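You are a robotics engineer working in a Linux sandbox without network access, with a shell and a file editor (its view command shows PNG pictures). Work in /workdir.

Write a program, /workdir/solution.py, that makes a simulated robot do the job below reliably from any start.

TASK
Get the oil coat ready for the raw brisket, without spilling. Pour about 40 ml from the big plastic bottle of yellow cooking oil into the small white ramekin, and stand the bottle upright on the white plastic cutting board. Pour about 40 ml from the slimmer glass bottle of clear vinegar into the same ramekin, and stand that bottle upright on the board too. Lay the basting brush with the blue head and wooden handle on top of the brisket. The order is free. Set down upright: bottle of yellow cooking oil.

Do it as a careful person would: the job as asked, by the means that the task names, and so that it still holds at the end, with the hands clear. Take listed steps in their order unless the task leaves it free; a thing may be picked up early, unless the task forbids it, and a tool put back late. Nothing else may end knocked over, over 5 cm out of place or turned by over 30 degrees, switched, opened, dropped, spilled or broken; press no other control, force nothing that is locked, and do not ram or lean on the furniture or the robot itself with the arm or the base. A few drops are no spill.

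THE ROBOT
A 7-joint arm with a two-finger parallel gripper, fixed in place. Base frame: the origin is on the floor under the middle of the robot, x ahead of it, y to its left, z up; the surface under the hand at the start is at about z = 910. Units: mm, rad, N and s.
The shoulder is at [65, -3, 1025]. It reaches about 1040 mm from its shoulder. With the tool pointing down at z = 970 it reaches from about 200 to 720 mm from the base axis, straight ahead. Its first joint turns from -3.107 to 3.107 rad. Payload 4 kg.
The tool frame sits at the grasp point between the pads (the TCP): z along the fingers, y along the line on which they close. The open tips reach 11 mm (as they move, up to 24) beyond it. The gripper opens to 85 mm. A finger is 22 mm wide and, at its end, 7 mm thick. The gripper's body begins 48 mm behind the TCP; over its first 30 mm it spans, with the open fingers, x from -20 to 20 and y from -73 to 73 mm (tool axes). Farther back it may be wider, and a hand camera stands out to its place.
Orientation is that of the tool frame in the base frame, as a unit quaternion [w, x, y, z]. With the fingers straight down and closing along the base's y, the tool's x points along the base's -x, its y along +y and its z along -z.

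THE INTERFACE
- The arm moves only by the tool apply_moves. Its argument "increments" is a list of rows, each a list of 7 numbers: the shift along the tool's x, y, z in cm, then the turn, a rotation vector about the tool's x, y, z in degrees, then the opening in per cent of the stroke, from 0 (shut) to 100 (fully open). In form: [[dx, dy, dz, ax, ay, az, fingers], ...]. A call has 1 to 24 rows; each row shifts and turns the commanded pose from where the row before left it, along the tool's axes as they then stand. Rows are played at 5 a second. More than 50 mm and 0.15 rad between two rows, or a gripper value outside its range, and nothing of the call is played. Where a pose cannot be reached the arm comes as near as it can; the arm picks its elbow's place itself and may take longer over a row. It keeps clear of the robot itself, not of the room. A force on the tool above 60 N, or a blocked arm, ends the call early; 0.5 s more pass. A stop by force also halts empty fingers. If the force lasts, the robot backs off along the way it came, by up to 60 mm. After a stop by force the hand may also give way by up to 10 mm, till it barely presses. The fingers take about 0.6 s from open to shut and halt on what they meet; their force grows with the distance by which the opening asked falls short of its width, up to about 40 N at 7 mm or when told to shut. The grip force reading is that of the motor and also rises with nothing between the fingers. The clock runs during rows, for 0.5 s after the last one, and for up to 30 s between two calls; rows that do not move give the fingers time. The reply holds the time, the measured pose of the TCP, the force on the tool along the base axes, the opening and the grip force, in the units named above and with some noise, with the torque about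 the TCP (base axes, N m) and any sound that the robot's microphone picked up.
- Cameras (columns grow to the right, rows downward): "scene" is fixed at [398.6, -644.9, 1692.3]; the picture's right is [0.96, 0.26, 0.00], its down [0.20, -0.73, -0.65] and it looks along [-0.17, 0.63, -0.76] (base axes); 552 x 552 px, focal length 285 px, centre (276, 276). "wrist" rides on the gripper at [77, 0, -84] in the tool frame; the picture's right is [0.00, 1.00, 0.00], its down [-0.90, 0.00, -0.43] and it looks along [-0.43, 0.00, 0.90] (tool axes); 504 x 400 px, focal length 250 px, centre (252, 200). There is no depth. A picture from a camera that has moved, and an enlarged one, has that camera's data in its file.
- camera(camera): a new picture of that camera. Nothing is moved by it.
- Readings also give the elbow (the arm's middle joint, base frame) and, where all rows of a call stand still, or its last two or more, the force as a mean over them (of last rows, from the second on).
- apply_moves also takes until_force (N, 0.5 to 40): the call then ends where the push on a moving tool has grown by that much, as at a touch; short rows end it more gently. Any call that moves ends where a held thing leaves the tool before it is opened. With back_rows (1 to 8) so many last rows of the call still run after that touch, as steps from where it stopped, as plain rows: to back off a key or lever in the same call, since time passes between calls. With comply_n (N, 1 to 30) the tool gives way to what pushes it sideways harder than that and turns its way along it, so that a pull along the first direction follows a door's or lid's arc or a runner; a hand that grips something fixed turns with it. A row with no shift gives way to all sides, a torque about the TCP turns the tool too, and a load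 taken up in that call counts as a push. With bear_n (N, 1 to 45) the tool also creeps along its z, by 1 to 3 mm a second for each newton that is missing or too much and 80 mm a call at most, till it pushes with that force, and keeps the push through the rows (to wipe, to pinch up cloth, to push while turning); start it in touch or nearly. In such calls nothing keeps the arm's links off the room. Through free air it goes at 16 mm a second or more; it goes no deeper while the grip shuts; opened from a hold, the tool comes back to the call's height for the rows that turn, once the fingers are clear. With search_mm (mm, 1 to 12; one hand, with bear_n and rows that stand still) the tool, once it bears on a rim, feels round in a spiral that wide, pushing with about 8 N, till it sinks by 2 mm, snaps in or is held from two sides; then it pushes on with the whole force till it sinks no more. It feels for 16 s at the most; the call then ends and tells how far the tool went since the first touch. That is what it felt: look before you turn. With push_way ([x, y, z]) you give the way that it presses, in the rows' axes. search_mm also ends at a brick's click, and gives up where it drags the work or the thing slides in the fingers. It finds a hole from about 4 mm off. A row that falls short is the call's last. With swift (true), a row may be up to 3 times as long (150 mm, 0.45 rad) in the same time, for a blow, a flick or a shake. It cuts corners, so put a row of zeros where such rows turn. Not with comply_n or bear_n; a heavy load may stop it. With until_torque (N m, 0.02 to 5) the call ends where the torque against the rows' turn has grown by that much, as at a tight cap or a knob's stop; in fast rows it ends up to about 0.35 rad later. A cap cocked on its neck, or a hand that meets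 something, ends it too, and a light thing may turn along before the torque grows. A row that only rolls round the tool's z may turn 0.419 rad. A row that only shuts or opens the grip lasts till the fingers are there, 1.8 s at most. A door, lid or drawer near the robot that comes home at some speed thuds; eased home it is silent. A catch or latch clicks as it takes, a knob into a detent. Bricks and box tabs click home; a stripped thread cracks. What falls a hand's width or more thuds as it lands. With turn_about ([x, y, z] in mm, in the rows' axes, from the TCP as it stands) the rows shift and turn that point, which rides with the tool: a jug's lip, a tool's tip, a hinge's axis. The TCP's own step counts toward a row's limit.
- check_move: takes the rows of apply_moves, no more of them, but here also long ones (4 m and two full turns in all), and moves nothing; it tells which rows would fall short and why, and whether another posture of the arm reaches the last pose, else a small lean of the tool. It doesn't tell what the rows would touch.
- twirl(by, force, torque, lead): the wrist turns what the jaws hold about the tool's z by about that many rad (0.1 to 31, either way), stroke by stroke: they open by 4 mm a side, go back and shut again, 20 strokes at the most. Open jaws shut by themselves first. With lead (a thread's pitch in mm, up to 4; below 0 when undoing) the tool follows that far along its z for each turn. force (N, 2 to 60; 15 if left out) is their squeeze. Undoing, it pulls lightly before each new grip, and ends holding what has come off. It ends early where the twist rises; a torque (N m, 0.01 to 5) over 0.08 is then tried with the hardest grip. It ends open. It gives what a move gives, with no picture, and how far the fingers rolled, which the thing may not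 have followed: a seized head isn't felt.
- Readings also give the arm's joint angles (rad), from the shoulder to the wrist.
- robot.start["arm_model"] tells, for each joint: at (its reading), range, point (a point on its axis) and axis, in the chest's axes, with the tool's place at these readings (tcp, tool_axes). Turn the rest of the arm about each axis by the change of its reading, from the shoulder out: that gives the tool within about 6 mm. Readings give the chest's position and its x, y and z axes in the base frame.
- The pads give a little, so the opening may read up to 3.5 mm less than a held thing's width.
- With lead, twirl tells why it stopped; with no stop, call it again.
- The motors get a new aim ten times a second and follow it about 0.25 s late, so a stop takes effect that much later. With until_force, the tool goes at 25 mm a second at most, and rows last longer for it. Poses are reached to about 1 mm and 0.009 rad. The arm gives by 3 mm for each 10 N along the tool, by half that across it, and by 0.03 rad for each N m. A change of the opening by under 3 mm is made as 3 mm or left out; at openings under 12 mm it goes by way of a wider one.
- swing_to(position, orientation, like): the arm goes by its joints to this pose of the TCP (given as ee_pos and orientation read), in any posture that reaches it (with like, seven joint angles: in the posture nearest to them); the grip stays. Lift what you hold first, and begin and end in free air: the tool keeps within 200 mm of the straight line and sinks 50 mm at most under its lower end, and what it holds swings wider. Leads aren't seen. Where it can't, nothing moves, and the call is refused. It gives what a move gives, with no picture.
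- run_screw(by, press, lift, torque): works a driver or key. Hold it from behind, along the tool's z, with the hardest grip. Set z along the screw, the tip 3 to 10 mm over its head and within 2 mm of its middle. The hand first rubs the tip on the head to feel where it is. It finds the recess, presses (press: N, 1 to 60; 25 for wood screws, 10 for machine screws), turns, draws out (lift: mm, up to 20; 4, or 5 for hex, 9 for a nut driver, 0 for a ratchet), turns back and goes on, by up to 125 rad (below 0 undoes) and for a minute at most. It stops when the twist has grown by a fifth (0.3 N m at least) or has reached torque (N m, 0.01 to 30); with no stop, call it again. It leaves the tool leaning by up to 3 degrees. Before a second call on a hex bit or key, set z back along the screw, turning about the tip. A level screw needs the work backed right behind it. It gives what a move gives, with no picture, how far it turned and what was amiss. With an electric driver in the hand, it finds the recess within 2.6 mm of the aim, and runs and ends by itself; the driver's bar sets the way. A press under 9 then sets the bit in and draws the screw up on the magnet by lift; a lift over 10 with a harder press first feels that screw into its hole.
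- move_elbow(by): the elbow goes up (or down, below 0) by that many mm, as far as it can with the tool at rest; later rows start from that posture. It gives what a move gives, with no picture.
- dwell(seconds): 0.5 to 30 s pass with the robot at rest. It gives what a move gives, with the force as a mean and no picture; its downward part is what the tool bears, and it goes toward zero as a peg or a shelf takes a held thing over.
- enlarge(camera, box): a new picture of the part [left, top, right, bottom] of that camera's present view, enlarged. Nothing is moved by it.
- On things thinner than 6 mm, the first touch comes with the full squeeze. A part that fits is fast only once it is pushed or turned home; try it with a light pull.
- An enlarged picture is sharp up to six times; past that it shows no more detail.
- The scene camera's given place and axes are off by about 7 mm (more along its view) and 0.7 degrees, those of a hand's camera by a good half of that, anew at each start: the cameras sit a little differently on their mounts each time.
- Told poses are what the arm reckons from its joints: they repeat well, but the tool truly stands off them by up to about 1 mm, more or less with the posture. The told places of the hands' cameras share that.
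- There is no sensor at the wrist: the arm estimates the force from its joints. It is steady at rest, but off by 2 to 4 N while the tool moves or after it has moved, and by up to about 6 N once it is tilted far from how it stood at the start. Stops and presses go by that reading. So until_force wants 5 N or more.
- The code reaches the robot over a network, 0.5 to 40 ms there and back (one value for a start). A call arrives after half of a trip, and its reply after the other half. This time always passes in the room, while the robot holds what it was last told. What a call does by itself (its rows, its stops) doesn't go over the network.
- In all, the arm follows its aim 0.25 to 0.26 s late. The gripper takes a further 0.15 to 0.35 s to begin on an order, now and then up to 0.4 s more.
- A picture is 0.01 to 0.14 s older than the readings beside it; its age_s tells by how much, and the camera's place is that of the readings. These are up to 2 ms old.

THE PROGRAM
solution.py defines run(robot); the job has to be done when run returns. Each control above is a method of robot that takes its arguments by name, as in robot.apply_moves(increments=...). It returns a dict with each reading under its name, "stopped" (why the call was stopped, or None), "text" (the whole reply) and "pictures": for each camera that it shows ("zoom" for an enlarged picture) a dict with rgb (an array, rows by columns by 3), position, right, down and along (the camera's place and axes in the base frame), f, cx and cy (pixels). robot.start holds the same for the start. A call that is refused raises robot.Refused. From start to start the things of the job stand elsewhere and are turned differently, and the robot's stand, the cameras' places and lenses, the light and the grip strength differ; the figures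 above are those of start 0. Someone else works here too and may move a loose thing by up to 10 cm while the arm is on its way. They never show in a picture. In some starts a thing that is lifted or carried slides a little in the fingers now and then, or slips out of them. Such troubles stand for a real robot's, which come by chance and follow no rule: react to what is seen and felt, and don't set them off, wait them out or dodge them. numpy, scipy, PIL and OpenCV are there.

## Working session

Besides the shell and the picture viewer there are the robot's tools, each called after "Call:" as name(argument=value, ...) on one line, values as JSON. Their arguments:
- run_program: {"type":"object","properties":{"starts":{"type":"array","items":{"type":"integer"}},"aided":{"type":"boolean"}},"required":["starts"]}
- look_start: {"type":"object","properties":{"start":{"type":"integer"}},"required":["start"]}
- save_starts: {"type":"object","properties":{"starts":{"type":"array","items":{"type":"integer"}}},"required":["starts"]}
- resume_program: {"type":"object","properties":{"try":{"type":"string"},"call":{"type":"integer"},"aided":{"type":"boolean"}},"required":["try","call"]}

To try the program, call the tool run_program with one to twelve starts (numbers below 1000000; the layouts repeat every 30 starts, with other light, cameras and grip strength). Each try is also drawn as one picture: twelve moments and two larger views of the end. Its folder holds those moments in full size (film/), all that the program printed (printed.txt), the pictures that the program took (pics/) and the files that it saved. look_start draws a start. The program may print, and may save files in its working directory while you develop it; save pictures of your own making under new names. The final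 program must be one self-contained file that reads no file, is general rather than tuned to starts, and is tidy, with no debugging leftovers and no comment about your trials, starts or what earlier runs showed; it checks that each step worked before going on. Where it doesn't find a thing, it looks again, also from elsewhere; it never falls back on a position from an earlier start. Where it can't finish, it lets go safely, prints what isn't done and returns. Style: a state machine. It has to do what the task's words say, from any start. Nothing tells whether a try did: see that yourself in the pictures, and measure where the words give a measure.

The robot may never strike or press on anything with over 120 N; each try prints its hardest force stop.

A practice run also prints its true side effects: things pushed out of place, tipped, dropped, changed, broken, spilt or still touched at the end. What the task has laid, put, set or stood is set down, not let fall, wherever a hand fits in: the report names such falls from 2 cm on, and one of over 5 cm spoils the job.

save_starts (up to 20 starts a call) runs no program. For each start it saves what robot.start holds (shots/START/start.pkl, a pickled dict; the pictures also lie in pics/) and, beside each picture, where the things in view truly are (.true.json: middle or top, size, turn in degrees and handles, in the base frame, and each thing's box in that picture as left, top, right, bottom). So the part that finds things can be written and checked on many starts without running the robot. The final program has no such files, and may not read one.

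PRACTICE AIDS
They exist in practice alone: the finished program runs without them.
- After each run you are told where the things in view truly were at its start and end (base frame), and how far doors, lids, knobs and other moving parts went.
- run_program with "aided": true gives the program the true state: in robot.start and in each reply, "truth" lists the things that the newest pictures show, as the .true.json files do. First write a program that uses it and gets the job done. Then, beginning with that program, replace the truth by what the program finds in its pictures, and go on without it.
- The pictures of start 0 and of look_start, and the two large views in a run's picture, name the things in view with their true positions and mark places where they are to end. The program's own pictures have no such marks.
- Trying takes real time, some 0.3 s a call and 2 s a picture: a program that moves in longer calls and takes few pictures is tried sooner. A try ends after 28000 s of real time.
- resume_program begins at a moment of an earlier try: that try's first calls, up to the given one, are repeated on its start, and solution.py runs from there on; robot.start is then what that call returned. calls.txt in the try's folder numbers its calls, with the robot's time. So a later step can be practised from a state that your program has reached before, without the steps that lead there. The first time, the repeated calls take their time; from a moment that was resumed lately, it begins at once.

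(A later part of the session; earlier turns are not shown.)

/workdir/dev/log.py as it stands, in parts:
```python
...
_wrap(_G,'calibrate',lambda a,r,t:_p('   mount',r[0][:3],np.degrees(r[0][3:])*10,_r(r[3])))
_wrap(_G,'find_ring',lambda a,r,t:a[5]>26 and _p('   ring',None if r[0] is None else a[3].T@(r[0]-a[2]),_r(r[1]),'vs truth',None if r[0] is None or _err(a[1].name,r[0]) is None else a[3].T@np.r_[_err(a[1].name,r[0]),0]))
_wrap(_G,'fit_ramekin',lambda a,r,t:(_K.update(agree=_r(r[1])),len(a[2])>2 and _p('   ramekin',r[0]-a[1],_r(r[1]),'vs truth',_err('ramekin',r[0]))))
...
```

```bash
cd /workdir; cat dev/lg.sh; grep -v '   t ' runs/029_start4/log.txt | cut -c1-230
```

```text
#!/bin/bash
# compact log: drops finder lines, swings and dosing lines without change
grep -v "find_\|   swing" $1/log.txt | sed 's/array(//g;s/np.float64//g' | awk '/^   t /{k=$6; if(k==last|| (k!="None" && last!="None" && (k-last<0.7&&last-k<0.7))){skip++; next}; last=k; print substr($0,1,130); next} {last="x"; print}' | cut -c1-${2:-190}
== survey 0.0 cpu 0
   swing [0.59, -0.12, 0.0, 1.19, -0.87, 1.79, 1.09] off 0.07 t 4.8
   swing [0.33, -0.12, 0.0, 1.19, -0.87, 1.79, 1.09] off 0.02 t 6.2
   swing [0.07, -0.12, 0.0, 1.19, -0.87, 1.79, 1.09] off 0.03 t 7.6
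   swing [-0.2, -0.12, 0.0, 1.19, -0.87, 1.79, 1.09] off 0.03 t 9.0
   swing [-0.46, -0.12, 0.0, 1.19, -0.87, 1.79, 1.09] off 0.03 t 10.4
   swing [-0.72, -0.12, 0.0, 1.19, -0.87, 1.79, 1.09] off 0.05 t 11.8
   swing [-0.98, -0.12, 0.0, 1.19, -0.87, 1.79, 1.09] off 0.01 t 13.4
   swing [-1.24, -0.12, 0.0, 1.19, -0.87, 1.79, 1.09] off 0.04 t 14.7
   swing [-1.51, -0.12, 0.0, 1.19, -0.87, 1.79, 1.09] off 0.06 t 16.0
   swing [-1.77, -0.12, 0.0, 1.19, -0.87, 1.79, 1.09] off 0.08 t 17.4
   swing [-2.03, -0.12, 0.0, 1.19, -0.87, 1.79, 1.09] off 0.1 t 18.8
   swing [-2.29, -0.12, 0.0, 1.19, -0.87, 1.79, 1.09] off 0.1 t 20.2
   swing [-0.48, 0.02, 0.0, 0.89, 0.39, 1.84, -0.65] off 0.04 t 26.0
   swing [-0.31, -0.01, 0.0, 0.92, 0.31, 1.79, -0.51] off 0.12 t 27.2
   swing [-0.16, -0.03, 0.0, 0.94, 0.22, 1.75, -0.36] off 0.2 t 28.6
   swing [-0.01, -0.05, 0.0, 0.96, 0.13, 1.72, -0.2] off 0.03 t 30.3
   swing [0.13, -0.05, 0.0, 0.96, 0.02, 1.71, -0.03] off 0.1 t 31.7
   swing [0.27, -0.05, 0.0, 0.96, -0.08, 1.71, 0.13] off 0.16 t 32.9
   swing [0.41, -0.04, 0.0, 0.95, -0.19, 1.73, 0.3] off 0.23 t 34.4
   swing [0.56, -0.02, 0.0, 0.93, -0.28, 1.77, 0.45] off 0.3 t 36.1
   find_board [  8.  624.    2.4] 0.71 cpu 0.8
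   find_ramekin [317. 255.   0.] 0.79 cpu 0.7
   mount [2.2 2.5 8.9] [-0.9  0.5 -2.7] 0.88
   find_vinegar [210.  357.5 910. ] 0.39 cpu 0.6
   find_oil [295.  447.5 910. ] 0.71 cpu 1.2
   find_brisket [608.2 216.7  -2.7] 0.91 cpu 0.1
   find_brush [604.2 326.7   0.8] 0.11 cpu 0.7
   find_brush [248.  597.    2.4] 0.49 cpu 2.6
   errors ('board', array([ 1.5, -0.9])) ('ramekin', array([-0.5, -1.8])) ('oil', array([-0.5, -2.7])) ('vinegar', array([ 1. , -1.5])) ('brush', array([ 1., -4.])) brisket (array([608.2, 216.7,  -2.7]), np.float64(953.0)) laid Fa
== choose 36.1 cpu 9
   pour az [110.   0.] 1 100.0 gap [21.] legs 4 cpu 0.0
   grip oil -0.0 110.0 least 4.0 cpu 0.6
== grasp 36.1 cpu 22
   swing [0.16, 0.27, 0.0, 1.97, 1.66, -1.68, -0.9] off 0.02 t 70.2
   ring [0.  2.  0.1] 0.73 vs truth [ 0.   0.8 -2.3]
   ring [-1.3  0.2 -0. ] 0.61 vs truth [ 0.   1.  -2.3]
   ring [ 0.2  0.3 -0. ] 0.72 vs truth [ 0.   1.2 -0.5]
   touch [ 294.5  447.1 1120.8] [-1.8  2.1  0.2]
   fingers 0 gap 84.0 tcp [ 294.6  446.8 1120.9] t 80.1
   ring [6.1 0.5 7.4] 0.25 vs truth [ 14.2   1.4 -30.1]
   ring [5.6 0.7 5.9] 0.29 vs truth [ 10.3   1.5 -26. ]
   ring [4.8 0.7 4.4] 0.32 vs truth [  6.9   1.4 -21.6]
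   ring [3.8 0.7 3.1] 0.36 vs truth [  4.1   1.2 -16.9]
   ring [2.6 0.8 1.8] 0.41 vs truth [  2.    1.3 -12. ]
   ring [1.4 0.9 0.8] 0.47 vs truth [ 0.6  1.2 -6.9]
   ring [-0.1  0.9 -0. ] 0.57 vs truth [ 0.   1.1 -1.6]
   ring [-1.5  0.7 -0.6] 0.62 vs truth [0.3 0.9 3.7]
   hold ring [61.8  0.   3. ] like 0.96 upright [-0. -0.] bias [-1.4  0.6  4.4] gap 84.0 tilt 0.18 true (array([-68.3,  -0.2,   3.2]), 0) t 81.8
== pour 81.8 cpu 23
   pour az [110.   0.] 1 100.0 gap [21.5] legs 4 cpu 0.0
   ring [ 2.7 -9.7  3.3] 0.29 vs truth [113.7  51.4  21.6]
   ring [  1.6 -10.4   1.7] 0.31 vs truth [110.9  50.4  18.3]
   ring [  0.2 -11.    0.2] 0.35 vs truth [108.   49.4  14.9]
   ring [ -1.5 -11.4  -1.2] 0.37 vs truth [105.3  48.4  11.5]
   ring [ -3.5 -11.4  -2.4] 0.39 vs truth [102.7  47.4   8. ]
   ring [ -5.9 -11.2  -3.4] 0.41 vs truth [100.2  46.4   4.6]
   ring [ -8.1 -11.1  -3.9] 0.43 vs truth [98.1 45.4  1.5]
   ring [-10.5 -12.   -4. ] 0.37 vs truth [95.7 44.3 -1.4]
   hold ring [ 54.2 -11.1   3.7] like 0.07 upright [-0.6  7.5] bias [-1.4  0.6  4.4] gap 80.4 tilt 57.63 true (array([-75. ,   7. ,   2.1]), 57) t 92.0
   ring [ 4.3 -4.3  5.1] 0.22 vs truth [141.7  -2.3  38.5]
   ring [ 3.6 -4.3  3.6] 0.25 vs truth [139.6  -0.8  33.4]
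   ring [ 2.6 -4.1  2.2] 0.26 vs truth [137.4   0.7  27.9]
   ring [ 1.4 -4.2  0.9] 0.29 vs truth [135.3   2.2  22. ]
   ring [-0.1 -4.2 -0.3] 0.32 vs truth [133.    3.6  15.8]
   ring [-1.8 -3.7 -1.2] 0.35 vs truth [130.5   5.1   9.5]
   ring [-3.9 -3.4 -2. ] 0.37 vs truth [127.7   6.4   3. ]
   ring [-6.  -4.  -2.4] 0.38 vs truth [124.9   7.8  -3.3]
   hold ring [ 48.4 -14.8   6.5] like 0.22 upright [-3.3 10.7] bias [-1.4  0.6  4.4] gap 78.9 tilt 83.98 true (array([-77.8,  10.6,   1.7]), 84) t 99.4
   ramekin [ 0.9 -1.8  1. ] 1.0 vs truth [ 0.3 -3.6]
== stand 123.3 cpu 26
   hold ring [ 48.4 -14.8   6.5] like 0.81 upright [-3.3 10.7] bias [-1.4  0.6  4.4] gap 78.9 tilt 64.87 true (array([-77.5,  11.5,   2. ]), 64) t 123.3
   stand [-66.2 703.3 921. ] 160.0 legs 2 cpu 1.5
   ring [ 5.3 -1.7  6. ] 0.38 vs truth [ 14.6   5.9 -26.9]
   ring [ 4.6 -1.4  4.6] 0.4 vs truth [ 10.6   4.7 -23.1]
   ring [ 3.8 -1.2  3.2] 0.44 vs truth [  7.    3.5 -18.9]
   ring [ 2.6 -1.1  1.9] 0.47 vs truth [  4.1   2.2 -14.4]
   ring [ 1.3 -0.8  0.8] 0.52 vs truth [ 1.8  1.1 -9.7]
   ring [-0.3 -0.7 -0.2] 0.59 vs truth [ 0.4 -0.2 -4.7]
   ring [-2.1 -0.8 -0.9] 0.67 vs truth [-0.  -1.6  0.3]
   hold ring [ 46.2 -15.2   6.3] like 0.32 upright [-3.3 11.3] bias [-1.4  0.6  4.4] gap 78.0 tilt 0.19 true (array([-79.9,  12.3,   2.3]), 1) t 133.3
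   touch [ -62.3  706.2 1145.8] [-5.1  2.1  3.3]
   fingers 100.0 gap 85.2 tcp [ -62.4  706.2 1145.8] t 140.5
   TRUTH bottle of cooking oil [ -70.  705. 1094.] -> [ -71.  706. 1064.] tilt 0 at 145.2
   ring [0.  1.3 3.8] 0.65 vs truth [ 0.   0.4 -1.6]
== choose 145.2 cpu 28
   pour az [115.  13.] 1 100.0 gap [34.1] legs 1 cpu 0.0
   grip vinegar -0.0 120.0 least 4.0 cpu 0.4
== grasp 145.2 cpu 28
   swing [0.16, 0.38, -0.09, 1.8, 1.74, -1.41, -0.62] off 0.02 t 148.6
   swing [0.03, 0.35, 0.0, 2.07, 1.96, -1.89, -0.65] off 0.03 t 150.7
   ring [0.  0.3 1.7] 0.61 vs truth [ 0.   0.5 -0. ]
   ring [-2.3  0.9 -0. ] 0.49 vs truth [ 0.   1.4 -0. ]
   ring [-0.1  0.3 -0. ] 0.6 vs truth [0.  1.2 2.5]
   fingers 0 gap 63.3 tcp [ 206.9  363.6 1035.7] t 158.7
   ring None 0.0 vs truth None
   ring None 0.0 vs truth None
   ring None 0.0 vs truth None
   ring None 0.0 vs truth None
   ring None 0.0 vs truth None
   ring None 0.0 vs truth None
   ring None 0.0 vs truth None
   ring None 0.0 vs truth None
   ring None 0.0 vs truth None
   ring None 0.0 vs truth None
   ring [-17.8   8.8 -15.4] 0.17 vs truth [  9.    9.  -32.2]
   ring [-21.3  -5.4 -16. ] 0.19 vs truth [  5.9  -5.3 -28.4]
   ring [-24.7  -4.6 -16. ] 0.21 vs truth [  3.3  -4.6 -24.1]
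   ring [-29.1  -3.3 -16.2] 0.24 vs truth [  1.4  -3.4 -20.1]
   ring [-32.9  -2.3 -15.6] 0.27 vs truth [  0.   -2.5 -15.7]
   ring [-35.    0.3 -13.9] 0.25 vs truth [ -0.6   0.1 -10.4]
   touch [ 207.3  362.3 1066.9] [-4.4  0.5  1.4]
   touch [ 207.1  362.2 1066.9] [-2.3  0.7  1.2]
   touch [ 207.   362.2 1066.9] [-1.8 -0.8  1.8]
!! grasp Slid("the vinegar's neck is not where it should be in the hand") 165.3
== recover 165.3 cpu 29
   fingers 100 gap 85.2 tcp [ 207.2  362.9 1067. ] t 166.8
== survey 172.2 cpu 29
   swing [0.53, -0.11, 0.0, 1.21, -0.85, 1.75, 1.1] off 0.03 t 184.4
   swing [0.27, -0.11, 0.0, 1.21, -0.85, 1.75, 1.1] off 0.05 t 185.8
   swing [0.01, -0.11, 0.0, 1.21, -0.85, 1.75, 1.1] off 0.06 t 187.2
   swing [-0.26, -0.11, 0.0, 1.21, -0.85, 1.75, 1.1] off 0.01 t 188.7
   swing [-0.52, -0.11, 0.0, 1.21, -0.85, 1.75, 1.1] off 0.06 t 190.2
   swing [-0.78, -0.11, 0.0, 1.21, -0.85, 1.75, 1.1] off 0.01 t 191.7
   swing [-1.04, -0.11, 0.0, 1.21, -0.85, 1.75, 1.1] off 0.03 t 193.2
   swing [-1.3, -0.11, 0.0, 1.21, -0.85, 1.75, 1.1] off 0.07 t 194.5
   swing [-1.56, -0.11, 0.0, 1.21, -0.85, 1.75, 1.1] off 0.07 t 195.9
   swing [-1.83, -0.11, 0.0, 1.21, -0.85, 1.75, 1.1] off 0.08 t 197.3
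   swing [-2.09, -0.11, 0.0, 1.21, -0.85, 1.75, 1.1] off 0.12 t 198.7
   swing [-2.35, -0.11, 0.0, 1.21, -0.85, 1.75, 1.1] off 0.11 t 200.1
   swing [-0.58, 0.03, 0.0, 0.91, 0.38, 1.8, -0.65] off 0.02 t 205.9
   swing [-0.41, -0.0, 0.0, 0.94, 0.31, 1.75, -0.51] off 0.1 t 207.1
   swing [-0.25, -0.02, 0.0, 0.97, 0.22, 1.71, -0.36] off 0.18 t 208.3
   swing [-0.1, -0.04, 0.0, 0.98, 0.12, 1.69, -0.2] off 0.24 t 209.9
   swing [0.04, -0.05, 0.0, 0.99, 0.02, 1.68, -0.03] off 0.04 t 211.6
   swing [0.18, -0.04, 0.0, 0.99, -0.08, 1.68, 0.13] off 0.11 t 213.0
   swing [0.33, -0.03, 0.0, 0.97, -0.18, 1.7, 0.3] off 0.18 t 214.2
   swing [0.49, -0.01, 0.0, 0.95, -0.27, 1.74, 0.45] off 0.26 t 215.8
   find_board [ 14.  624.    2.4] 0.64 cpu 0.7
   find_ramekin [317. 255.   0.] 0.74 cpu 0.6
   mount [2.  2.3 9.1] [-0.1  0.2 -2.7] 0.91
   find_vinegar [210. 360. 910.] 0.36 cpu 0.6
   find_oil [-65. 700. 921.] 0.39 cpu 1.1
   find_brisket [608.4 216.4  -2.7] 0.91 cpu 0.1
   find_brush [604.4 326.4   0.8] 0.11 cpu 0.6
   find_brush [248.  597.    2.4] 0.65 cpu 2.4
   errors ('board', array([ 2. , -1.6])) ('ramekin', array([-0.3, -2.2])) ('oil', array([-0.3,  3.2])) ('vinegar', array([ 2., -1.])) ('brush', array([ 1., -4.])) brisket (array([608.4, 216.4,  -2.7]), np.float64(953.0)) laid Fals
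== choose 215.8 cpu 36
   pour az [115.  13.] 1 100.0 gap [34.1] legs 1 cpu 0.0
   grip vinegar -0.0 120.0 least 4.0 cpu 0.4
== grasp 215.8 cpu 47
   swing [0.03, 0.35, 0.0, 2.07, 1.95, -1.89, -0.66] off 0.0 t 246.3
   ring [ 0.  -1.4  1.6] 0.61 vs truth [ 0.  -0.1 -0.2]
   ring [-2.4  0.6  0. ] 0.5 vs truth [ 0.   0.4 -0.2]
   ring [-0.3 -0.  -0. ] 0.58 vs truth [0.  0.1 2.4]
   fingers 0 gap 63.3 tcp [ 206.1  365.1 1035.3] t 253.7
   ring None 0.0 vs truth None
   ring None 0.0 vs truth None
   ring None 0.0 vs truth None
   ring None 0.0 vs truth None
   ring None 0.0 vs truth None
   ring None 0.0 vs truth None
   ring None 0.0 vs truth None
   ring None 0.0 vs truth None
   hold ring [89.7  0.  -2. ] like 0.95 upright [-0. -0.] bias [0. 0. 0.] gap 63.3 tilt 0.11 true (array([-9.3, -0.5, -4.6]), 0) t 255.2
== pour 255.2 cpu 47
   pour az [115.  13.] 1 100.0 gap [34.] legs 1 cpu 0.0
   hold ring [89.7  0.  -2. ] like 0.82 upright [-0. -0.] bias [0. 0. 0.] gap 63.3 tilt 51.53 true (array([-9.1, -0.4, -4.7]), 52) t 259.0
   ring None 0.0 vs truth None
   ring None 0.0 vs truth None
   ring None 0.0 vs truth None
   ring None 0.0 vs truth None
   ring None 0.0 vs truth None
   ring None 0.0 vs truth None
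   ring None 0.0 vs truth None
   ring None 0.0 vs truth None
   hold ring [89.7  0.  -2. ] like 0.72 upright [-0. -0.] bias [0. 0. 0.] gap 63.3 tilt 73.9 true (array([-9.4,  0.1, -4.4]), 74) t 264.0
   ramekin [-0.2 -2.   2.9] 1.0 vs truth [-0.5 -4.2]
   ring None 0.0 vs truth None
   ring None 0.0 vs truth None
   ring None 0.0 vs truth None
   ring None 0.0 vs truth None
   ring None 0.0 vs truth None
   ring None 0.0 vs truth None
   ring None 0.0 vs truth None
   ring None 0.0 vs truth None
   ring None 0.0 vs truth None
   ring None 0.0 vs truth None
   ring None 0.0 vs truth None
   ring None 0.0 vs truth None
   ring None 0.0 vs truth None
   ring None 0.0 vs truth None
   ring None 0.0 vs truth None
   ring None 0.0 vs truth None
   ring None 0.0 vs truth None
   ring None 0.0 vs truth None
   ring None 0.0 vs truth None
   ring None 0.0 vs truth None
   ring None 0.0 vs truth None
   ring None 0.0 vs truth None
   ring None 0.0 vs truth None
   ring None 0.0 vs truth None
   ring None 0.0 vs truth None
   ring None 0.0 vs truth None
   ring None 0.0 vs truth None
   ring None 0.0 vs truth None
   ring None 0.0 vs truth None
   ring None 0.0 vs truth None
   ring None 0.0 vs truth None
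   ring None 0.0 vs truth None
   ring None 0.0 vs truth None
   ring None 0.0 vs truth None
   ring None 0.0 vs truth None
   ring None 0.0 vs truth None
   ring None 0.0 vs truth None
   ring None 0.0 vs truth None
   ring None 0.0 vs truth None
   ring None 0.0 vs truth None
   ring None 0.0 vs truth None
   ring None 0.0 vs truth None
   ring None 0.0 vs truth None
   ring None 0.0 vs truth None
   ring None 0.0 vs truth None
   ring None 0.0 vs truth None
   ring None 0.0 vs truth None
   ring None 0.0 vs truth None
   ring None 0.0 vs truth None
   ring None 0.0 vs truth None
   ring None 0.0 vs truth None
   ring None 0.0 vs truth None
   ring None 0.0 vs truth None
   ring None 0.0 vs truth None
   ring None 0.0 vs truth None
   ring None 0.0 vs truth None
   ring None 0.0 vs truth None
   ring None 0.0 vs truth None
   ring None 0.0 vs truth None
   ring None 0.0 vs truth None
   ring None 0.0 vs truth None
   ring None 0.0 vs truth None
   ring None 0.0 vs truth None
   ring None 0.0 vs truth None
   ring None 0.0 vs truth None
   ring None 0.0 vs truth None
   ring None 0.0 vs truth None
   ring None 0.0 vs truth None
   ring None 0.0 vs truth None
   ring None 0.0 vs truth None
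   ring None 0.0 vs truth None
   ring None 0.0 vs truth None
   ring None 0.0 vs truth None
   ring None 0.0 vs truth None
   ring None 0.0 vs truth None
   ring None 0.0 vs truth None
   ring None 0.0 vs truth None
   ring None 0.0 vs truth None
   ring None 0.0 vs truth None
   ring None 0.0 vs truth None
   ring None 0.0 vs truth None
   ring None 0.0 vs truth None
   ring None 0.0 vs truth None
   ring None 0.0 vs truth None
   ring None 0.0 vs truth None
   ring None 0.0 vs truth None
   ring None 0.0 vs truth None
   ring None 0.0 vs truth None
   ring None 0.0 vs truth None
   ring None 0.0 vs truth None
   ring None 0.0 vs truth None
   ring None 0.0 vs truth None
   ring None 0.0 vs truth None
   ring None 0.0 vs truth None
   ring None 0.0 vs truth None
   ring None 0.0 vs truth None
   ring None 0.0 vs truth None
   ring None 0.0 vs truth None
   ring None 0.0 vs truth None
   ring None 0.0 vs truth None
   ring None 0.0 vs truth None
   ring None 0.0 vs truth None
   ring None 0.0 vs truth None
   ring None 0.0 vs truth None
   ring None 0.0 vs truth None
   ring None 0.0 vs truth None
   ring None 0.0 vs truth None
   ring None 0.0 vs truth None
   ring None 0.0 vs truth None
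   ring None 0.0 vs truth None
   ring None 0.0 vs truth None
   ring None 0.0 vs truth None
   ring None 0.0 vs truth None
   ring None 0.0 vs truth None
   ring None 0.0 vs truth None
   ring None 0.0 vs truth None
   ring None 0.0 vs truth None
   ring None 0.0 vs truth None
   ring None 0.0 vs truth None
   ring None 0.0 vs truth None
   ring None 0.0 vs truth None
   ring None 0.0 vs truth None
   ring None 0.0 vs truth None
   ring None 0.0 vs truth None
   ring None 0.0 vs truth None
   ring None 0.0 vs truth None
   ring None 0.0 vs truth None
   ring None 0.0 vs truth None
   ring None 0.0 vs truth None
   ring None 0.0 vs truth None
   ring None 0.0 vs truth None
   ring None 0.0 vs truth None
   ring None 0.0 vs truth None
   ring None 0.0 vs truth None
< truncated lines 317-328 >
...ruth None
   ring None 0.0 vs truth None
   ring None 0.0 vs truth None
   ring None 0.0 vs truth None
   ring None 0.0 vs truth None
   ring None 0.0 vs truth None
   ring None 0.0 vs truth None
   ring None 0.0 vs truth None
   ring None 0.0 vs truth None
   ring None 0.0 vs truth None
   ring None 0.0 vs truth None
   ring None 0.0 vs truth None
   ring None 0.0 vs truth None
   ring None 0.0 vs truth None
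   ring None 0.0 vs truth None
   ring None 0.0 vs truth None
   ring None 0.0 vs truth None
   ring None 0.0 vs truth None
   ring None 0.0 vs truth None
   ring None 0.0 vs truth None
   ring None 0.0 vs truth None
   ring None 0.0 vs truth None
   ring None 0.0 vs truth None
   ring None 0.0 vs truth None
   ring None 0.0 vs truth None
   ring None 0.0 vs truth None
   ring None 0.0 vs truth None
   ring None 0.0 vs truth None
   ring None 0.0 vs truth None
   ring None 0.0 vs truth None
   ring None 0.0 vs truth None
   ring None 0.0 vs truth None
   ring None 0.0 vs truth None
   ring None 0.0 vs truth None
   ring None 0.0 vs truth None
   ring None 0.0 vs truth None
   ring None 0.0 vs truth None
   ring None 0.0 vs truth None
   ring None 0.0 vs truth None
   ring None 0.0 vs truth None
   ring None 0.0 vs truth None
   ring None 0.0 vs truth None
   ring None 0.0 vs truth None
   ring None 0.0 vs truth None
   ring None 0.0 vs truth None
   ring None 0.0 vs truth None
   ring None 0.0 vs truth None
   ring None 0.0 vs truth None
   ring None 0.0 vs truth None
   ring None 0.0 vs truth None
   ring None 0.0 vs truth None
   ring None 0.0 vs truth None
   ring None 0.0 vs truth None
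   ring None 0.0 vs truth None
   ring None 0.0 vs truth None
   ring None 0.0 vs truth None
   ring None 0.0 vs truth None
   ring None 0.0 vs truth None
   ring None 0.0 vs truth None
   ring None 0.0 vs truth None
   ring None 0.0 vs truth None
   ring None 0.0 vs truth None
   ring None 0.0 vs truth None
   ring None 0.0 vs truth None
   ring None 0.0 vs truth None
   ring None 0.0 vs truth None
   ring None 0.0 vs truth None
   ring None 0.0 vs truth None
   ring None 0.0 vs truth None
   ring None 0.0 vs truth None
   ring None 0.0 vs truth None
   ring None 0.0 vs truth None
   ring None 0.0 vs truth None
   ring None 0.0 vs truth None
   ring None 0.0 vs truth None
   ring None 0.0 vs truth None
   ring None 0.0 vs truth None
   ring None 0.0 vs truth None
   ring None 0.0 vs truth None
   ring None 0.0 vs truth None
   ring None 0.0 vs truth None
   ring None 0.0 vs truth None
   ring None 0.0 vs truth None
   ring None 0.0 vs truth None
   ring None 0.0 vs truth None
   ring None 0.0 vs truth None
   ring None 0.0 vs truth None
   ring None 0.0 vs truth None
   ring None 0.0 vs truth None
   ring None 0.0 vs truth None
   ring None 0.0 vs truth None
   ring None 0.0 vs truth None
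   ring None 0.0 vs truth None
   ring None 0.0 vs truth None
   ring None 0.0 vs truth None
   ring None 0.0 vs truth None
   ring None 0.0 vs truth None
   ring None 0.0 vs truth None
   ring None 0.0 vs truth None
   ring None 0.0 vs truth None
   ring None 0.0 vs truth None
   ring None 0.0 vs truth None
   ring None 0.0 vs truth None
   ring None 0.0 vs truth None
   ring None 0.0 vs truth None
   ring None 0.0 vs truth None
   ring None 0.0 vs truth None
   ring None 0.0 vs truth None
   ring None 0.0 vs truth None
   ring None 0.0 vs truth None
   ring None 0.0 vs truth None
   ring None 0.0 vs truth None
   ring None 0.0 vs truth None
   ring None 0.0 vs truth None
   ring None 0.0 vs truth None
   ring None 0.0 vs truth None
   ring None 0.0 vs truth None
   ring None 0.0 vs truth None
   ring None 0.0 vs truth None
   ring None 0.0 vs truth None
   ring None 0.0 vs truth None
   ring None 0.0 vs truth None
   ring None 0.0 vs truth None
   ring None 0.0 vs truth None
   ring None 0.0 vs truth None
   ring None 0.0 vs truth None
   ring None 0.0 vs truth None
   ring None 0.0 vs truth None
   ring None 0.0 vs truth None
   ring None 0.0 vs truth None
   ring None 0.0 vs truth None
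   ring None 0.0 vs truth None
   ring None 0.0 vs truth None
   ring None 0.0 vs truth None
   ring None 0.0 vs truth None
   ring None 0.0 vs truth None
   ring None 0.0 vs truth None
   ring None 0.0 vs truth None
   ring None 0.0 vs truth None
   ring None 0.0 vs truth None
   ring None 0.0 vs truth None
   ring None 0.0 vs truth None
   ring None 0.0 vs truth None
   ring None 0.0 vs truth None
   ring None 0.0 vs truth None
   ring None 0.0 vs truth None
   ring None 0.0 vs truth None
   ring None 0.0 vs truth None
   ring None 0.0 vs truth None
   ring None 0.0 vs truth None
   ring None 0.0 vs truth None
   ring None 0.0 vs truth None
   ring None 0.0 vs truth None
   ring None 0.0 vs truth None
   ring None 0.0 vs truth None
   ring None 0.0 vs truth None
   ring None 0.0 vs truth None
   ring None 0.0 vs truth None
   ring None 0.0 vs truth None
== stand 306.1 cpu 55
   hold ring [89.7  0.  -2. ] like 0.82 upright [-0. -0.] bias [0. 0. 0.] gap 63.3 tilt 52.2 true (array([-8.6,  0.3, -3.8]), 52) t 306.1
   stand [  9.  627.4 921. ] 145.0 legs 2 cpu 0.3
   ring None 0.0 vs truth None
   ring None 0.0 vs truth None
   ring None 0.0 vs truth None
   ring None 0.0 vs truth None
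   ring None 0.0 vs truth None
   ring [-6.9  0.5 -3.9] 0.18 vs truth [ 0.5  0.3 -6.9]
   ring [-8.3  0.5 -4. ] 0.23 vs truth [-0.   0.2 -1.7]
   ring None 0.0 vs truth None
   touch [   6.6  629.4 1051.4] [-3.2  0.3 -0.1]
   fingers 100.0 gap 85.2 tcp [   7.1  628.5 1051.5] t 320.0
   TRUTH bottle of vinegar [  11.  627. 1065.] -> [   9.  628. 1037.] tilt 0 at 324.8
   ring [0.  1.  0.1] 0.72 vs truth [ 0.   0.6 -0.2]
== survey 324.8 cpu 56
   swing [0.47, -0.1, 0.0, 1.23, -0.84, 1.71, 1.11] off 0.04 t 337.4
   swing [0.21, -0.1, 0.0, 1.23, -0.84, 1.71, 1.11] off 0.02 t 338.8
   swing [-0.06, -0.1, 0.0, 1.23, -0.84, 1.71, 1.11] off 0.03 t 340.2
   swing [-0.32, -0.1, 0.0, 1.23, -0.84, 1.71, 1.11] off 0.02 t 341.6
   swing [-0.58, -0.1, 0.0, 1.23, -0.84, 1.71, 1.11] off 0.01 t 343.1
   swing [-0.84, -0.1, 0.0, 1.23, -0.84, 1.71, 1.11] off 0.07 t 344.4
   swing [-1.1, -0.1, 0.0, 1.23, -0.84, 1.71, 1.11] off 0.01 t 346.0
   swing [-1.36, -0.1, 0.0, 1.23, -0.84, 1.71, 1.11] off 0.07 t 347.9
   swing [-1.63, -0.1, 0.0, 1.23, -0.84, 1.71, 1.11] off 0.08 t 349.3
   swing [-1.89, -0.1, 0.0, 1.23, -0.84, 1.71, 1.11] off 0.06 t 350.7
   swing [-2.15, -0.1, 0.0, 1.23, -0.84, 1.71, 1.11] off 0.1 t 352.1
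   swing [-2.41, -0.1, 0.0, 1.23, -0.84, 1.71, 1.11] off 0.09 t 353.7
   swing [-0.68, 0.04, 0.0, 0.93, 0.38, 1.77, -0.66] off 0.07 t 360.2
   swing [-0.51, 0.01, 0.0, 0.97, 0.3, 1.72, -0.51] off 0.14 t 361.6
   swing [-0.35, -0.01, 0.0, 0.99, 0.22, 1.68, -0.36] off 0.22 t 363.2
   swing [-0.19, -0.03, 0.0, 1.0, 0.12, 1.66, -0.2] off 0.29 t 364.9
   swing [-0.05, -0.04, 0.0, 1.01, 0.02, 1.64, -0.03] off 0.04 t 366.8
   swing [0.1, -0.03, 0.0, 1.01, -0.08, 1.65, 0.13] off 0.11 t 368.0
   swing [0.25, -0.02, 0.0, 1.0, -0.18, 1.67, 0.3] off 0.18 t 369.4
   swing [0.41, -0.0, 0.0, 0.98, -0.27, 1.7, 0.46] off 0.25 t 371.0
   find_board [ 14.  624.    2.4] 0.64 cpu 0.7
   find_ramekin [317. 255.   0.] 0.68 cpu 0.6
   mount [3.  1.4 8.5] [ 0.6  0.2 -3.7] 0.9
   find_vinegar [ 12.5 627.5 921. ] 0.42 cpu 0.6
   find_oil [-75. 700. 921.] 0.13 cpu 1.1
   find_brisket [609.4 215.3  -2.7] 0.91 cpu 0.1
   find_brush [605.4 323.3   0.8] 0.09 cpu 0.7
   find_brush [251.  597.    2.4] 0.63 cpu 2.4
   errors ('board', array([ 2.7, -0.9])) ('ramekin', array([ 0. , -2.2])) ('oil', None) ('vinegar', array([ 3.5, -0.5])) ('brush', array([ 4., -4.])) brisket (array([609.4, 215.3,  -2.7]), np.float64(955.0)) laid False cpu 7.0
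== choose 371.0 cpu 64
!! choose Trouble('something is not in sight or cannot be got at') 371.0
== recover 371.0 cpu 74
   fingers 100 gap 85.2 tcp [ 388.1  229.3 1354.1] t 388.9
== survey 391.1 cpu 74
   swing [0.59, -0.12, 0.0, 1.19, -0.87, 1.79, 1.09] off 0.01 t 393.9
   swing [0.33, -0.12, 0.0, 1.19, -0.87, 1.79, 1.09] off 0.01 t 395.4
   swing [0.07, -0.12, 0.0, 1.19, -0.87, 1.79, 1.09] off 0.03 t 396.9
   swing [-0.2, -0.12, 0.0, 1.19, -0.87, 1.79, 1.09] off 0.03 t 398.3
   swing [-0.46, -0.12, 0.0, 1.19, -0.87, 1.79, 1.09] off 0.03 t 399.7
   swing [-0.72, -0.12, 0.0, 1.19, -0.87, 1.79, 1.09] off 0.05 t 401.3
   swing [-0.98, -0.12, 0.0, 1.19, -0.87, 1.79, 1.09] off 0.01 t 402.9
   swing [-1.24, -0.12, 0.0, 1.19, -0.87, 1.79, 1.09] off 0.04 t 404.3
   swing [-1.51, -0.12, 0.0, 1.19, -0.87, 1.79, 1.09] off 0.07 t 405.8
   swing [-1.77, -0.12, 0.0, 1.19, -0.87, 1.79, 1.09] off 0.07 t 407.2
   swing [-2.03, -0.12, 0.0, 1.19, -0.87, 1.79, 1.09] off 0.09 t 408.6
   swing [-2.29, -0.12, 0.0, 1.19, -0.87, 1.79, 1.09] off 0.11 t 410.0
   swing [-0.48, 0.02, 0.0, 0.89, 0.39, 1.84, -0.65] off 0.12 t 415.8
   swing [-0.31, -0.01, 0.0, 0.92, 0.31, 1.79, -0.51] off 0.2 t 417.0
   swing [-0.16, -0.03, 0.0, 0.94, 0.22, 1.75, -0.36] off 0.27 t 418.7
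   swing [-0.01, -0.05, 0.0, 0.96, 0.13, 1.72, -0.2] off 0.06 t 420.5
   swing [0.13, -0.05, 0.0, 0.96, 0.02, 1.71, -0.03] off 0.13 t 421.7
   swing [0.27, -0.05, 0.0, 0.96, -0.08, 1.71, 0.13] off 0.19 t 423.2
   swing [0.41, -0.04, 0.0, 0.95, -0.19, 1.73, 0.3] off 0.26 t 424.8
   swing [0.56, -0.02, 0.0, 0.93, -0.28, 1.77, 0.45] off 0.33 t 426.5
   find_board [ 14.  624.    2.4] 0.66 cpu 0.7
   find_ramekin [317. 255.   0.] 0.69 cpu 0.6
   mount [1.9 2.2 8.2] [ 0.3 -1.3 -4.4] 0.92
   find_vinegar [ 15. 625. 921.] 0.37 cpu 0.6
   find_oil [-72.5 697.5 921. ] 0.17 cpu 1.2
   find_brisket [608.9 214.9  -2.7] 0.91 cpu 0.1
   find_brush [604.9 324.9   0.8] 0.11 cpu 0.7
   find_brush [251.  597.    2.4] 0.65 cpu 2.5
   errors ('board', array([ 3.7, -1.3])) ('ramekin', array([ 0. , -2.9])) ('oil', None) ('vinegar', array([ 6., -3.])) ('brush', array([ 4., -4.])) brisket (array([608.9, 214.9,  -2.7]), np.float64(954.0)) laid False cpu 7.3
== choose 426.5 cpu 82
== pick_brush 426.5 cpu 92
   brush grip (array([265.1, 582.9, 933. ]), [-0.0, 0.0, -1.0]) cpu 0.1
   swing [1.23, 0.83, 0.0, 0.54, -0.0, 1.77, 1.12] off 0.06 t 446.9
   find_brush [250.  600.    2.3] 0.47 cpu 0.5
   fingers 0 gap 16.8 tcp [263.7 585.3 935.2] t 455.6
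== lay_brush 458.2 cpu 93
   brush lay (array([590.7, 206.9, 983.3]), [0.0, 0.0, -1.0]) cpu 0.0
   swing [0.69, 0.54, -0.19, 0.55, -0.21, 1.72, 0.5] off 0.03 t 460.7
   swing [0.37, 0.67, 0.0, 0.67, -0.0, 1.79, 0.05] off 0.01 t 462.7
   meat 0.36
   fingers 45.0 gap 38.7 tcp [591.3 206.9 982.8] t 468.7
   fingers 100 gap 85.2 tcp [ 590.5  206.3 1112.4] t 473.1
== survey 473.1 cpu 93
   swing [0.53, -0.11, 0.0, 1.21, -0.85, 1.75, 1.1] off 0.09 t 476.9
   TRUTH basting brush [ 612.  216. 1092.] -> [613. 217. 958.] tilt 1 at 476.9
   swing [0.27, -0.11, 0.0, 1.21, -0.85, 1.75, 1.1] off 0.06 t 478.2
   swing [0.01, -0.11, 0.0, 1.21, -0.85, 1.75, 1.1] off 0.01 t 479.6
   swing [-0.26, -0.11, 0.0, 1.21, -0.85, 1.75, 1.1] off 0.01 t 481.1
   swing [-0.52, -0.11, 0.0, 1.21, -0.85, 1.75, 1.1] off 0.04 t 482.5
   swing [-0.78, -0.11, 0.0, 1.21, -0.85, 1.75, 1.1] off 0.01 t 484.0
   swing [-1.04, -0.11, 0.0, 1.21, -0.85, 1.75, 1.1] off 0.03 t 485.5
   swing [-1.3, -0.11, 0.0, 1.21, -0.85, 1.75, 1.1] off 0.07 t 487.0
   swing [-1.56, -0.11, 0.0, 1.21, -0.85, 1.75, 1.1] off 0.08 t 488.4
   swing [-1.83, -0.11, 0.0, 1.21, -0.85, 1.75, 1.1] off 0.07 t 489.8
   swing [-2.09, -0.11, 0.0, 1.21, -0.85, 1.75, 1.1] off 0.09 t 491.2
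   swing [-2.35, -0.11, 0.0, 1.21, -0.85, 1.75, 1.1] off 0.1 t 492.6
   swing [-0.58, 0.03, 0.0, 0.91, 0.38, 1.8, -0.65] off 0.12 t 498.4
   swing [-0.41, -0.0, 0.0, 0.94, 0.31, 1.75, -0.51] off 0.2 t 499.9
   swing [-0.25, -0.02, 0.0, 0.97, 0.22, 1.71, -0.36] off 0.28 t 501.6
   swing [-0.1, -0.04, 0.0, 0.98, 0.12, 1.69, -0.2] off 0.04 t 503.4
   swing [0.04, -0.05, 0.0, 0.99, 0.02, 1.68, -0.03] off 0.11 t 504.6
   swing [0.18, -0.04, 0.0, 0.99, -0.08, 1.68, 0.13] off 0.17 t 506.0
   swing [0.33, -0.03, 0.0, 0.97, -0.18, 1.7, 0.3] off 0.24 t 507.7
   swing [0.49, -0.01, 0.0, 0.95, -0.27, 1.74, 0.45] off 0.31 t 509.4
   find_board [ 14.  624.    2.4] 0.67 cpu 0.7
   find_ramekin [317. 255.   0.] 0.68 cpu 0.7
   mount [1.8 4.2 8.4] [-2.2  0.7 -2.1] 0.92
   find_vinegar [ 10. 625. 921.] 0.44 cpu 0.6
   find_oil [-77.5 702.5 921. ] 0.16 cpu 1.1
   find_brisket [608.2 216.8  -2.7] 0.74 cpu 0.1
   find_brush [606.2 210.8   0.4] 0.55 cpu 0.6
   find_brush [629.  240.    0.3] 0.24 cpu 2.3
   errors ('board', array([ 0.3, -1.1])) ('ramekin', array([-1.2, -2. ])) ('oil', None) ('vinegar', array([ 1., -3.])) ('brush', None) brisket (array([608.2, 216.8,  -2.7]), np.float64(960.0)) laid True cpu 7.0
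== choose 509.4 cpu 100
!! choose Trouble('something is not in sight or cannot be got at') 509.4
== recover 509.4 cpu 111
   fingers 100 gap 85.2 tcp [ 358.7  250.7 1361.9] t 527.8
== survey 529.8 cpu 111
   swing [0.47, -0.1, 0.0, 1.23, -0.84, 1.71, 1.11] off 0.05 t 532.6
   swing [0.21, -0.1, 0.0, 1.23, -0.84, 1.71, 1.11] off 0.01 t 534.0
   swing [-0.06, -0.1, 0.0, 1.23, -0.84, 1.71, 1.11] off 0.02 t 535.4
   swing [-0.32, -0.1, 0.0, 1.23, -0.84, 1.71, 1.11] off 0.02 t 536.9
   swing [-0.58, -0.1, 0.0, 1.23, -0.84, 1.71, 1.11] off 0.01 t 538.3
   swing [-0.84, -0.1, 0.0, 1.23, -0.84, 1.71, 1.11] off 0.07 t 539.8
   swing [-1.1, -0.1, 0.0, 1.23, -0.84, 1.71, 1.11] off 0.02 t 541.4
   swing [-1.36, -0.1, 0.0, 1.23, -0.84, 1.71, 1.11] off 0.05 t 542.6
   swing [-1.63, -0.1, 0.0, 1.23, -0.84, 1.71, 1.11] off 0.07 t 544.0
   swing [-1.89, -0.1, 0.0, 1.23, -0.84, 1.71, 1.11] off 0.07 t 545.4
   swing [-2.15, -0.1, 0.0, 1.23, -0.84, 1.71, 1.11] off 0.12 t 546.9
   swing [-2.41, -0.1, 0.0, 1.23, -0.84, 1.71, 1.11] off 0.09 t 548.4
   swing [-0.68, 0.04, 0.0, 0.93, 0.38, 1.77, -0.66] off 0.22 t 554.2
   swing [-0.51, 0.01, 0.0, 0.97, 0.3, 1.72, -0.51] off 0.29 t 555.9
   swing [-0.35, -0.01, 0.0, 0.99, 0.22, 1.68, -0.36] off 0.36 t 557.8
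   swing [-0.19, -0.03, 0.0, 1.0, 0.12, 1.66, -0.2] off 0.04 t 559.9
   swing [-0.05, -0.04, 0.0, 1.01, 0.02, 1.64, -0.03] off 0.11 t 561.1
   swing [0.1, -0.03, 0.0, 1.01, -0.08, 1.65, 0.13] off 0.17 t 562.4
   swing [0.25, -0.02, 0.0, 1.0, -0.18, 1.67, 0.3] off 0.24 t 564.0
   swing [0.41, -0.0, 0.0, 0.98, -0.27, 1.7, 0.46] off 0.31 t 565.7
   find_board [ 14.  624.    2.4] 0.64 cpu 0.7
   find_ramekin [317. 255.   0.] 0.7 cpu 0.7
   mount [3.1 4.2 8.1] [-1.9  0.2 -4.2] 0.91
   find_vinegar [ 12.5 627.5 921. ] 0.43 cpu 0.7
   find_oil [-75. 700. 921.] 0.13 cpu 1.2
   find_brisket [609.1 215.4  -2.7] 0.74 cpu 0.1
   find_brush [607.1 209.4   0.4] 0.54 cpu 0.8
   find_brush [629.  237.    0.3] 0.26 cpu 2.6
   errors ('board', array([ 2.7, -0.5])) ('ramekin', array([-0.1, -2.5])) ('oil', None) ('vinegar', array([ 3.5, -0.5])) ('brush', array([16., 20.])) brisket (array([609.1, 215.4,  -2.7]), np.float64(960.0)) laid True cpu 7.7
== choose 565.7 cpu 120
!! choose Trouble('something is not in sight or cannot be got at') 565.7
== recover 565.7 cpu 131
   fingers 100 gap 85.2 tcp [ 387.8  229.6 1354. ] t 585.0
```

```bash
cd /workdir; tail -32 runs/029_start16/log.txt | cut -c1-250; cat runs/029_start16/printed.txt; tail -45 runs/029_start16/calls.txt | cut -c1-200
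```

```text
== survey 375.4 cpu 52
   swing [0.47, -0.1, 0.0, 1.23, -0.84, 1.71, 1.11] off 0.04 t 379.3
   TRUTH basting brush [ 498. -178. 1150.] -> [ 494. -176.  958.] tilt 1 at 379.3
   swing [0.21, -0.1, 0.0, 1.23, -0.84, 1.71, 1.11] off 0.01 t 380.7
   swing [-0.06, -0.1, 0.0, 1.23, -0.84, 1.71, 1.11] off 0.03 t 382.2
   swing [-0.32, -0.1, 0.0, 1.23, -0.84, 1.71, 1.11] off 0.01 t 383.6
   swing [-0.58, -0.1, 0.0, 1.23, -0.84, 1.71, 1.11] off 0.03 t 385.0
   swing [-0.84, -0.1, 0.0, 1.23, -0.84, 1.71, 1.11] off 0.03 t 386.4
   swing [-1.1, -0.1, 0.0, 1.23, -0.84, 1.71, 1.11] off 0.02 t 387.9
   swing [-1.36, -0.1, 0.0, 1.23, -0.84, 1.71, 1.11] off 0.05 t 389.1
   swing [-1.63, -0.1, 0.0, 1.23, -0.84, 1.71, 1.11] off 0.08 t 390.5
   swing [-1.89, -0.1, 0.0, 1.23, -0.84, 1.71, 1.11] off 0.1 t 391.9
   swing [-2.15, -0.1, 0.0, 1.23, -0.84, 1.71, 1.11] off 0.1 t 393.2
   swing [-2.41, -0.1, 0.0, 1.23, -0.84, 1.71, 1.11] off 0.11 t 394.6
   swing [-0.68, 0.04, 0.0, 0.93, 0.38, 1.77, -0.66] off 0.17 t 400.4
   swing [-0.51, 0.01, 0.0, 0.97, 0.3, 1.72, -0.51] off 0.24 t 401.9
   swing [-0.35, -0.01, 0.0, 0.99, 0.22, 1.68, -0.36] off 0.31 t 403.7
   swing [-0.19, -0.03, 0.0, 1.0, 0.12, 1.66, -0.2] off 0.05 t 405.6
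   swing [-0.05, -0.04, 0.0, 1.01, 0.02, 1.64, -0.03] off 0.12 t 406.9
   swing [0.1, -0.03, 0.0, 1.01, -0.08, 1.65, 0.13] off 0.19 t 408.4
   swing [0.25, -0.02, 0.0, 1.0, -0.18, 1.67, 0.3] off 0.25 t 410.0
   swing [0.41, -0.0, 0.0, 0.98, -0.27, 1.71, 0.46] off 0.33 t 411.8
   find_board [356.  534.    1.6] 0.63 cpu 0.7
   find_ramekin [308.  66.   0.] 0.64 cpu 0.6
   mount [-2.5 -2.1 -7.9] [-3.1 -1.7 -1. ] 0.84
   find_vinegar [285.  412.5 921. ] 0.42 cpu 0.7
   find_oil [360.  652.5 921. ] 0.48 cpu 1.3
   find_brisket [ 491.8 -178.3    2.8] 0.71 cpu 0.1
   find_brush [ 491.8 -178.3    5.9] 0.53 cpu 0.7
   find_brush [344.  486.    4.1] 0.2 cpu 2.5
   errors ('board', array([2.7, 0.2])) ('ramekin', array([ 0.7, -1.3])) ('oil', array([2.7, 5.3])) ('vinegar', array([1. , 0.5])) ('brush', None) brisket (array([ 491.8, -178.3,    2.8]), np.float64(962.0)) laid True cpu 7.8
== choose 411.8 cpu 60
poured 42 ml of oil
poured 36 ml of vinegar
The job is done.
295 369.1 s apply_moves
296 370.9 s apply_moves
297 371.6 s apply_moves
298 373.5 s apply_moves
299 375.4 s apply_moves
300 379.3 s swing_to
301 379.3 s camera
302 380.7 s swing_to
303 380.7 s camera
304 382.2 s swing_to
305 382.2 s camera
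306 383.6 s swing_to
307 383.7 s camera
308 385.0 s swing_to
309 385.1 s camera
310 386.4 s swing_to
311 386.4 s camera
312 387.9 s swing_to
313 387.9 s camera
314 389.1 s swing_to
315 389.1 s camera
316 390.5 s swing_to
317 390.5 s camera
318 391.9 s swing_to
319 391.9 s camera
320 393.2 s swing_to
321 393.2 s camera
322 394.6 s swing_to
323 394.6 s camera
324 400.4 s swing_to
325 400.4 s camera
326 401.9 s swing_to
327 402.0 s camera
328 403.7 s swing_to
329 403.7 s camera
330 405.6 s swing_to
331 405.6 s camera
332 406.9 s swing_to
333 406.9 s camera
334 408.4 s swing_to
335 408.4 s camera
336 410.0 s swing_to
337 410.1 s camera
338 411.8 s swing_to
339 411.8 s camera
```

```bash
cd /workdir; sed -i 's/a\[5\]>26 and _p/a[5]==30 and _p/' dev/log.py; grep -v "   swing\|   t \|   ring " runs/029_start16/log.txt | grep -A14 "== pick_brush" | cut -c1-220; grep "errors" runs/029_start16/log.txt | sed 's/.*brisket/brisket/'; sed -n 282,299p runs/029_start16/calls.txt
```

```text
== pick_brush 234.6 cpu 32
   brush grip (array([524. , 467. , 935.1]), [0.0, 0.26, -0.97]) cpu 0.2
   find_brush [521.  453.    4.7] 0.48 cpu 0.4
   touch [520.5 467.  935.3] [0.1 0.6 0.6]
   fingers 0 gap 14.8 tcp [520.8 467.1 937.8] t 254.0
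== lay_brush 256.8 cpu 33
   brush lay (array([ 504. , -178.1,  985.8]), [0.26, -0.02, -0.97]) cpu 0.0
   meat 0.57
   fingers 45.0 gap 38.4 tcp [ 503.9 -177.7  985.6] t 267.9
   fingers 100 gap 85.1 tcp [ 469.9 -174.9 1111.6] t 272.3
== survey 272.3 cpu 33
   TRUTH basting brush [ 372. -157. 1089.] -> [ 405. -161.  957.] tilt 7 at 284.0
   find_board [356.  534.    1.6] 0.62 cpu 0.7
   find_ramekin [308.  66.   0.] 0.64 cpu 0.6
   mount [-2.4 -4.  -7.1] [-1.  -1.6 -1.1] 0.86
--
== pick_brush 315.2 cpu 52
   brush grip (array([ 423.7, -162.5,  933. ]), [-0.0, 0.0, -1.0]) cpu 0.1
   find_brush [ 408. -160.    3.] 0.32 cpu 0.4
   touch [ 430.8 -165.7  967.7] [-4.4  1.7 13.2]
   touch [ 430.9 -165.8  970.2] [-3.5  1.4  8.1]
   touch [ 431.  -165.7  971. ] [-2.3  2.1  5.8]
   fingers 0 gap 16.7 tcp [ 432.  -166.2  972.9] t 353.7
== lay_brush 355.9 cpu 52
   brush lay (array([ 474.2, -168. , 1037.5]), [0.0, -0.0, -1.0]) cpu 0.0
   meat 0.3
   fingers 45.0 gap 38.0 tcp [ 474.2 -168.1 1037.7] t 370.9
   fingers 100 gap 85.1 tcp [ 473.6 -168.2 1167.2] t 375.4
== survey 375.4 cpu 52
   TRUTH basting brush [ 498. -178. 1150.] -> [ 494. -176.  958.] tilt 1 at 379.3
   find_board [356.  534.    1.6] 0.63 cpu 0.7
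brisket (array([ 490. , -177. ,    2.8]), np.float64(954.0)) laid False cpu 7.8
brisket (array([ 495.2, -178.8,    2.8]), np.float64(970.0)) laid False cpu 7.5
brisket (array([ 491.8, -178.3,    2.8]), np.float64(962.0)) laid True cpu 7.8
282 342.7 s camera
283 344.8 s apply_moves
284 346.3 s apply_moves
285 347.9 s apply_moves
286 349.4 s apply_moves
287 350.9 s apply_moves
288 351.6 s apply_moves
289 353.7 s apply_moves
290 354.6 s apply_moves
291 355.9 s apply_moves
292 364.9 s swing_to
293 364.9 s camera
294 366.6 s apply_moves
295 369.1 s apply_moves
296 370.9 s apply_moves
297 371.6 s apply_moves
298 373.5 s apply_moves
299 375.4 s apply_moves
```

View /workdir/runs/029_start16/film.png

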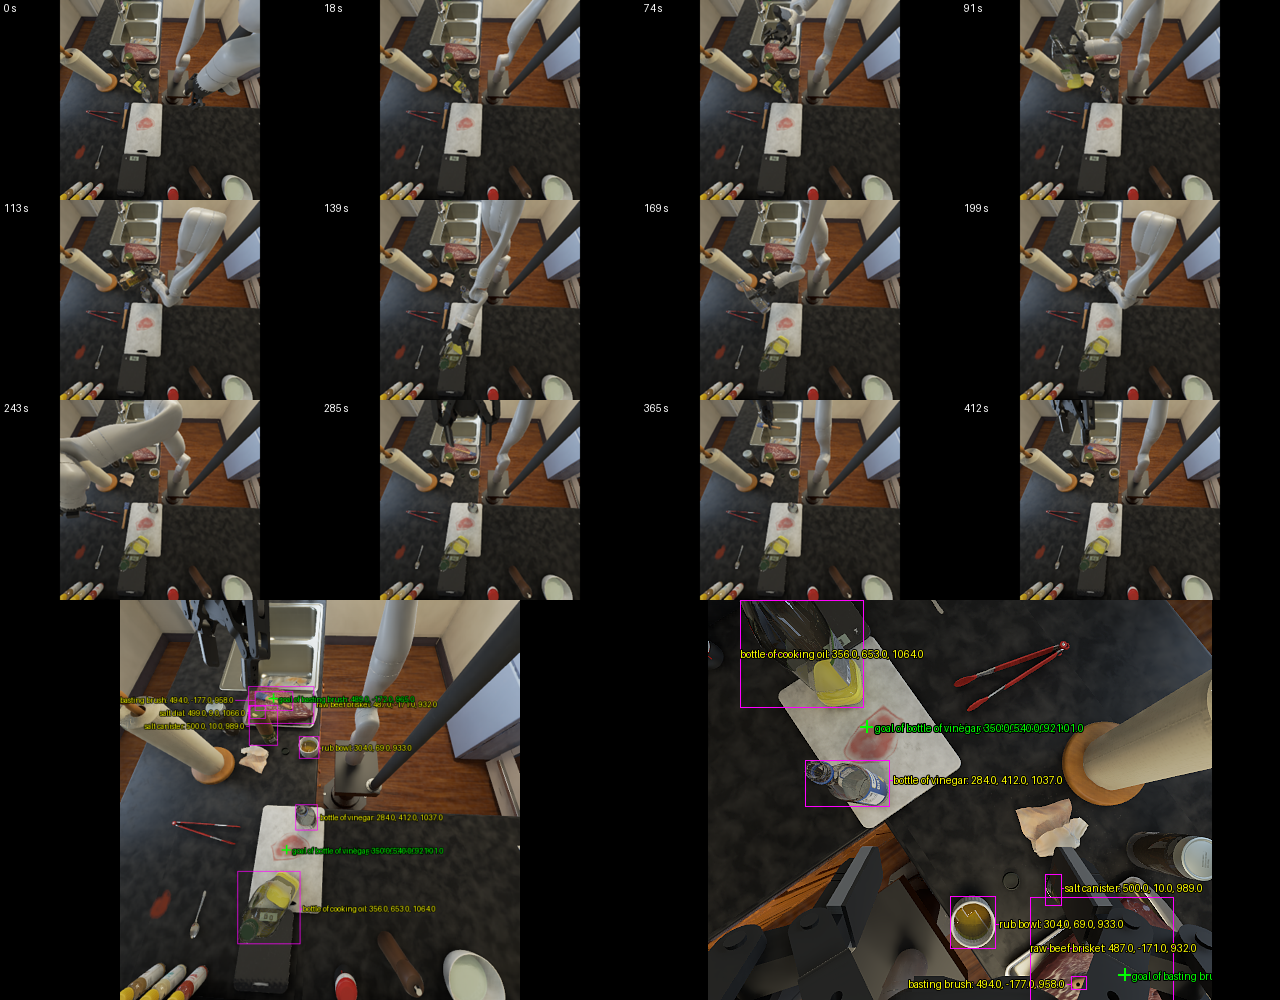

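```bash
cd /workdir; cat dev/picat.py; python3 dev/picat.py runs/029_start16 247 262 365; ls runs/029_start16/film; sed -n 225,240p runs/029_start16/calls.txt
```

```text
import sys,glob
def cams(run):
    t=[float(l.split()[1]) for l in open(run+'/calls.txt') if l.split()[-1]=='camera']
    f=sorted(glob.glob(run+'/pics/*.png'),key=lambda f:int(f.split('/')[-1].split('_')[0]))[2:]
    assert len(t)==len(f),(len(t),len(f))
    return list(zip(t,f))
def picat(run,t): return min(cams(run),key=lambda c:abs(c[0]-t))[1]
if __name__=='__main__': print(*[picat(sys.argv[1],float(t)) for t in sys.argv[2:]])
runs/029_start16/pics/248_wrist.png runs/029_start16/pics/259_wrist.png runs/029_start16/pics/323_wrist.png
00_0s.png
01_18s.png
02_74s.png
03_91s.png
04_113s.png
05_139s.png
06_169s.png
07_199s.png
08_243s.png
09_285s.png
10_365s.png
11_412s.png
225 247.4 s apply_moves
226 248.9 s apply_moves
227 251.8 s apply_moves
228 252.5 s apply_moves
229 254.0 s apply_moves
230 255.1 s apply_moves
231 256.8 s apply_moves
232 258.5 s swing_to
233 262.0 s swing_to
234 262.0 s camera
235 263.7 s apply_moves
236 266.2 s apply_moves
237 267.9 s apply_moves
238 268.6 s apply_moves
239 270.6 s apply_moves
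240 272.3 s apply_moves
```

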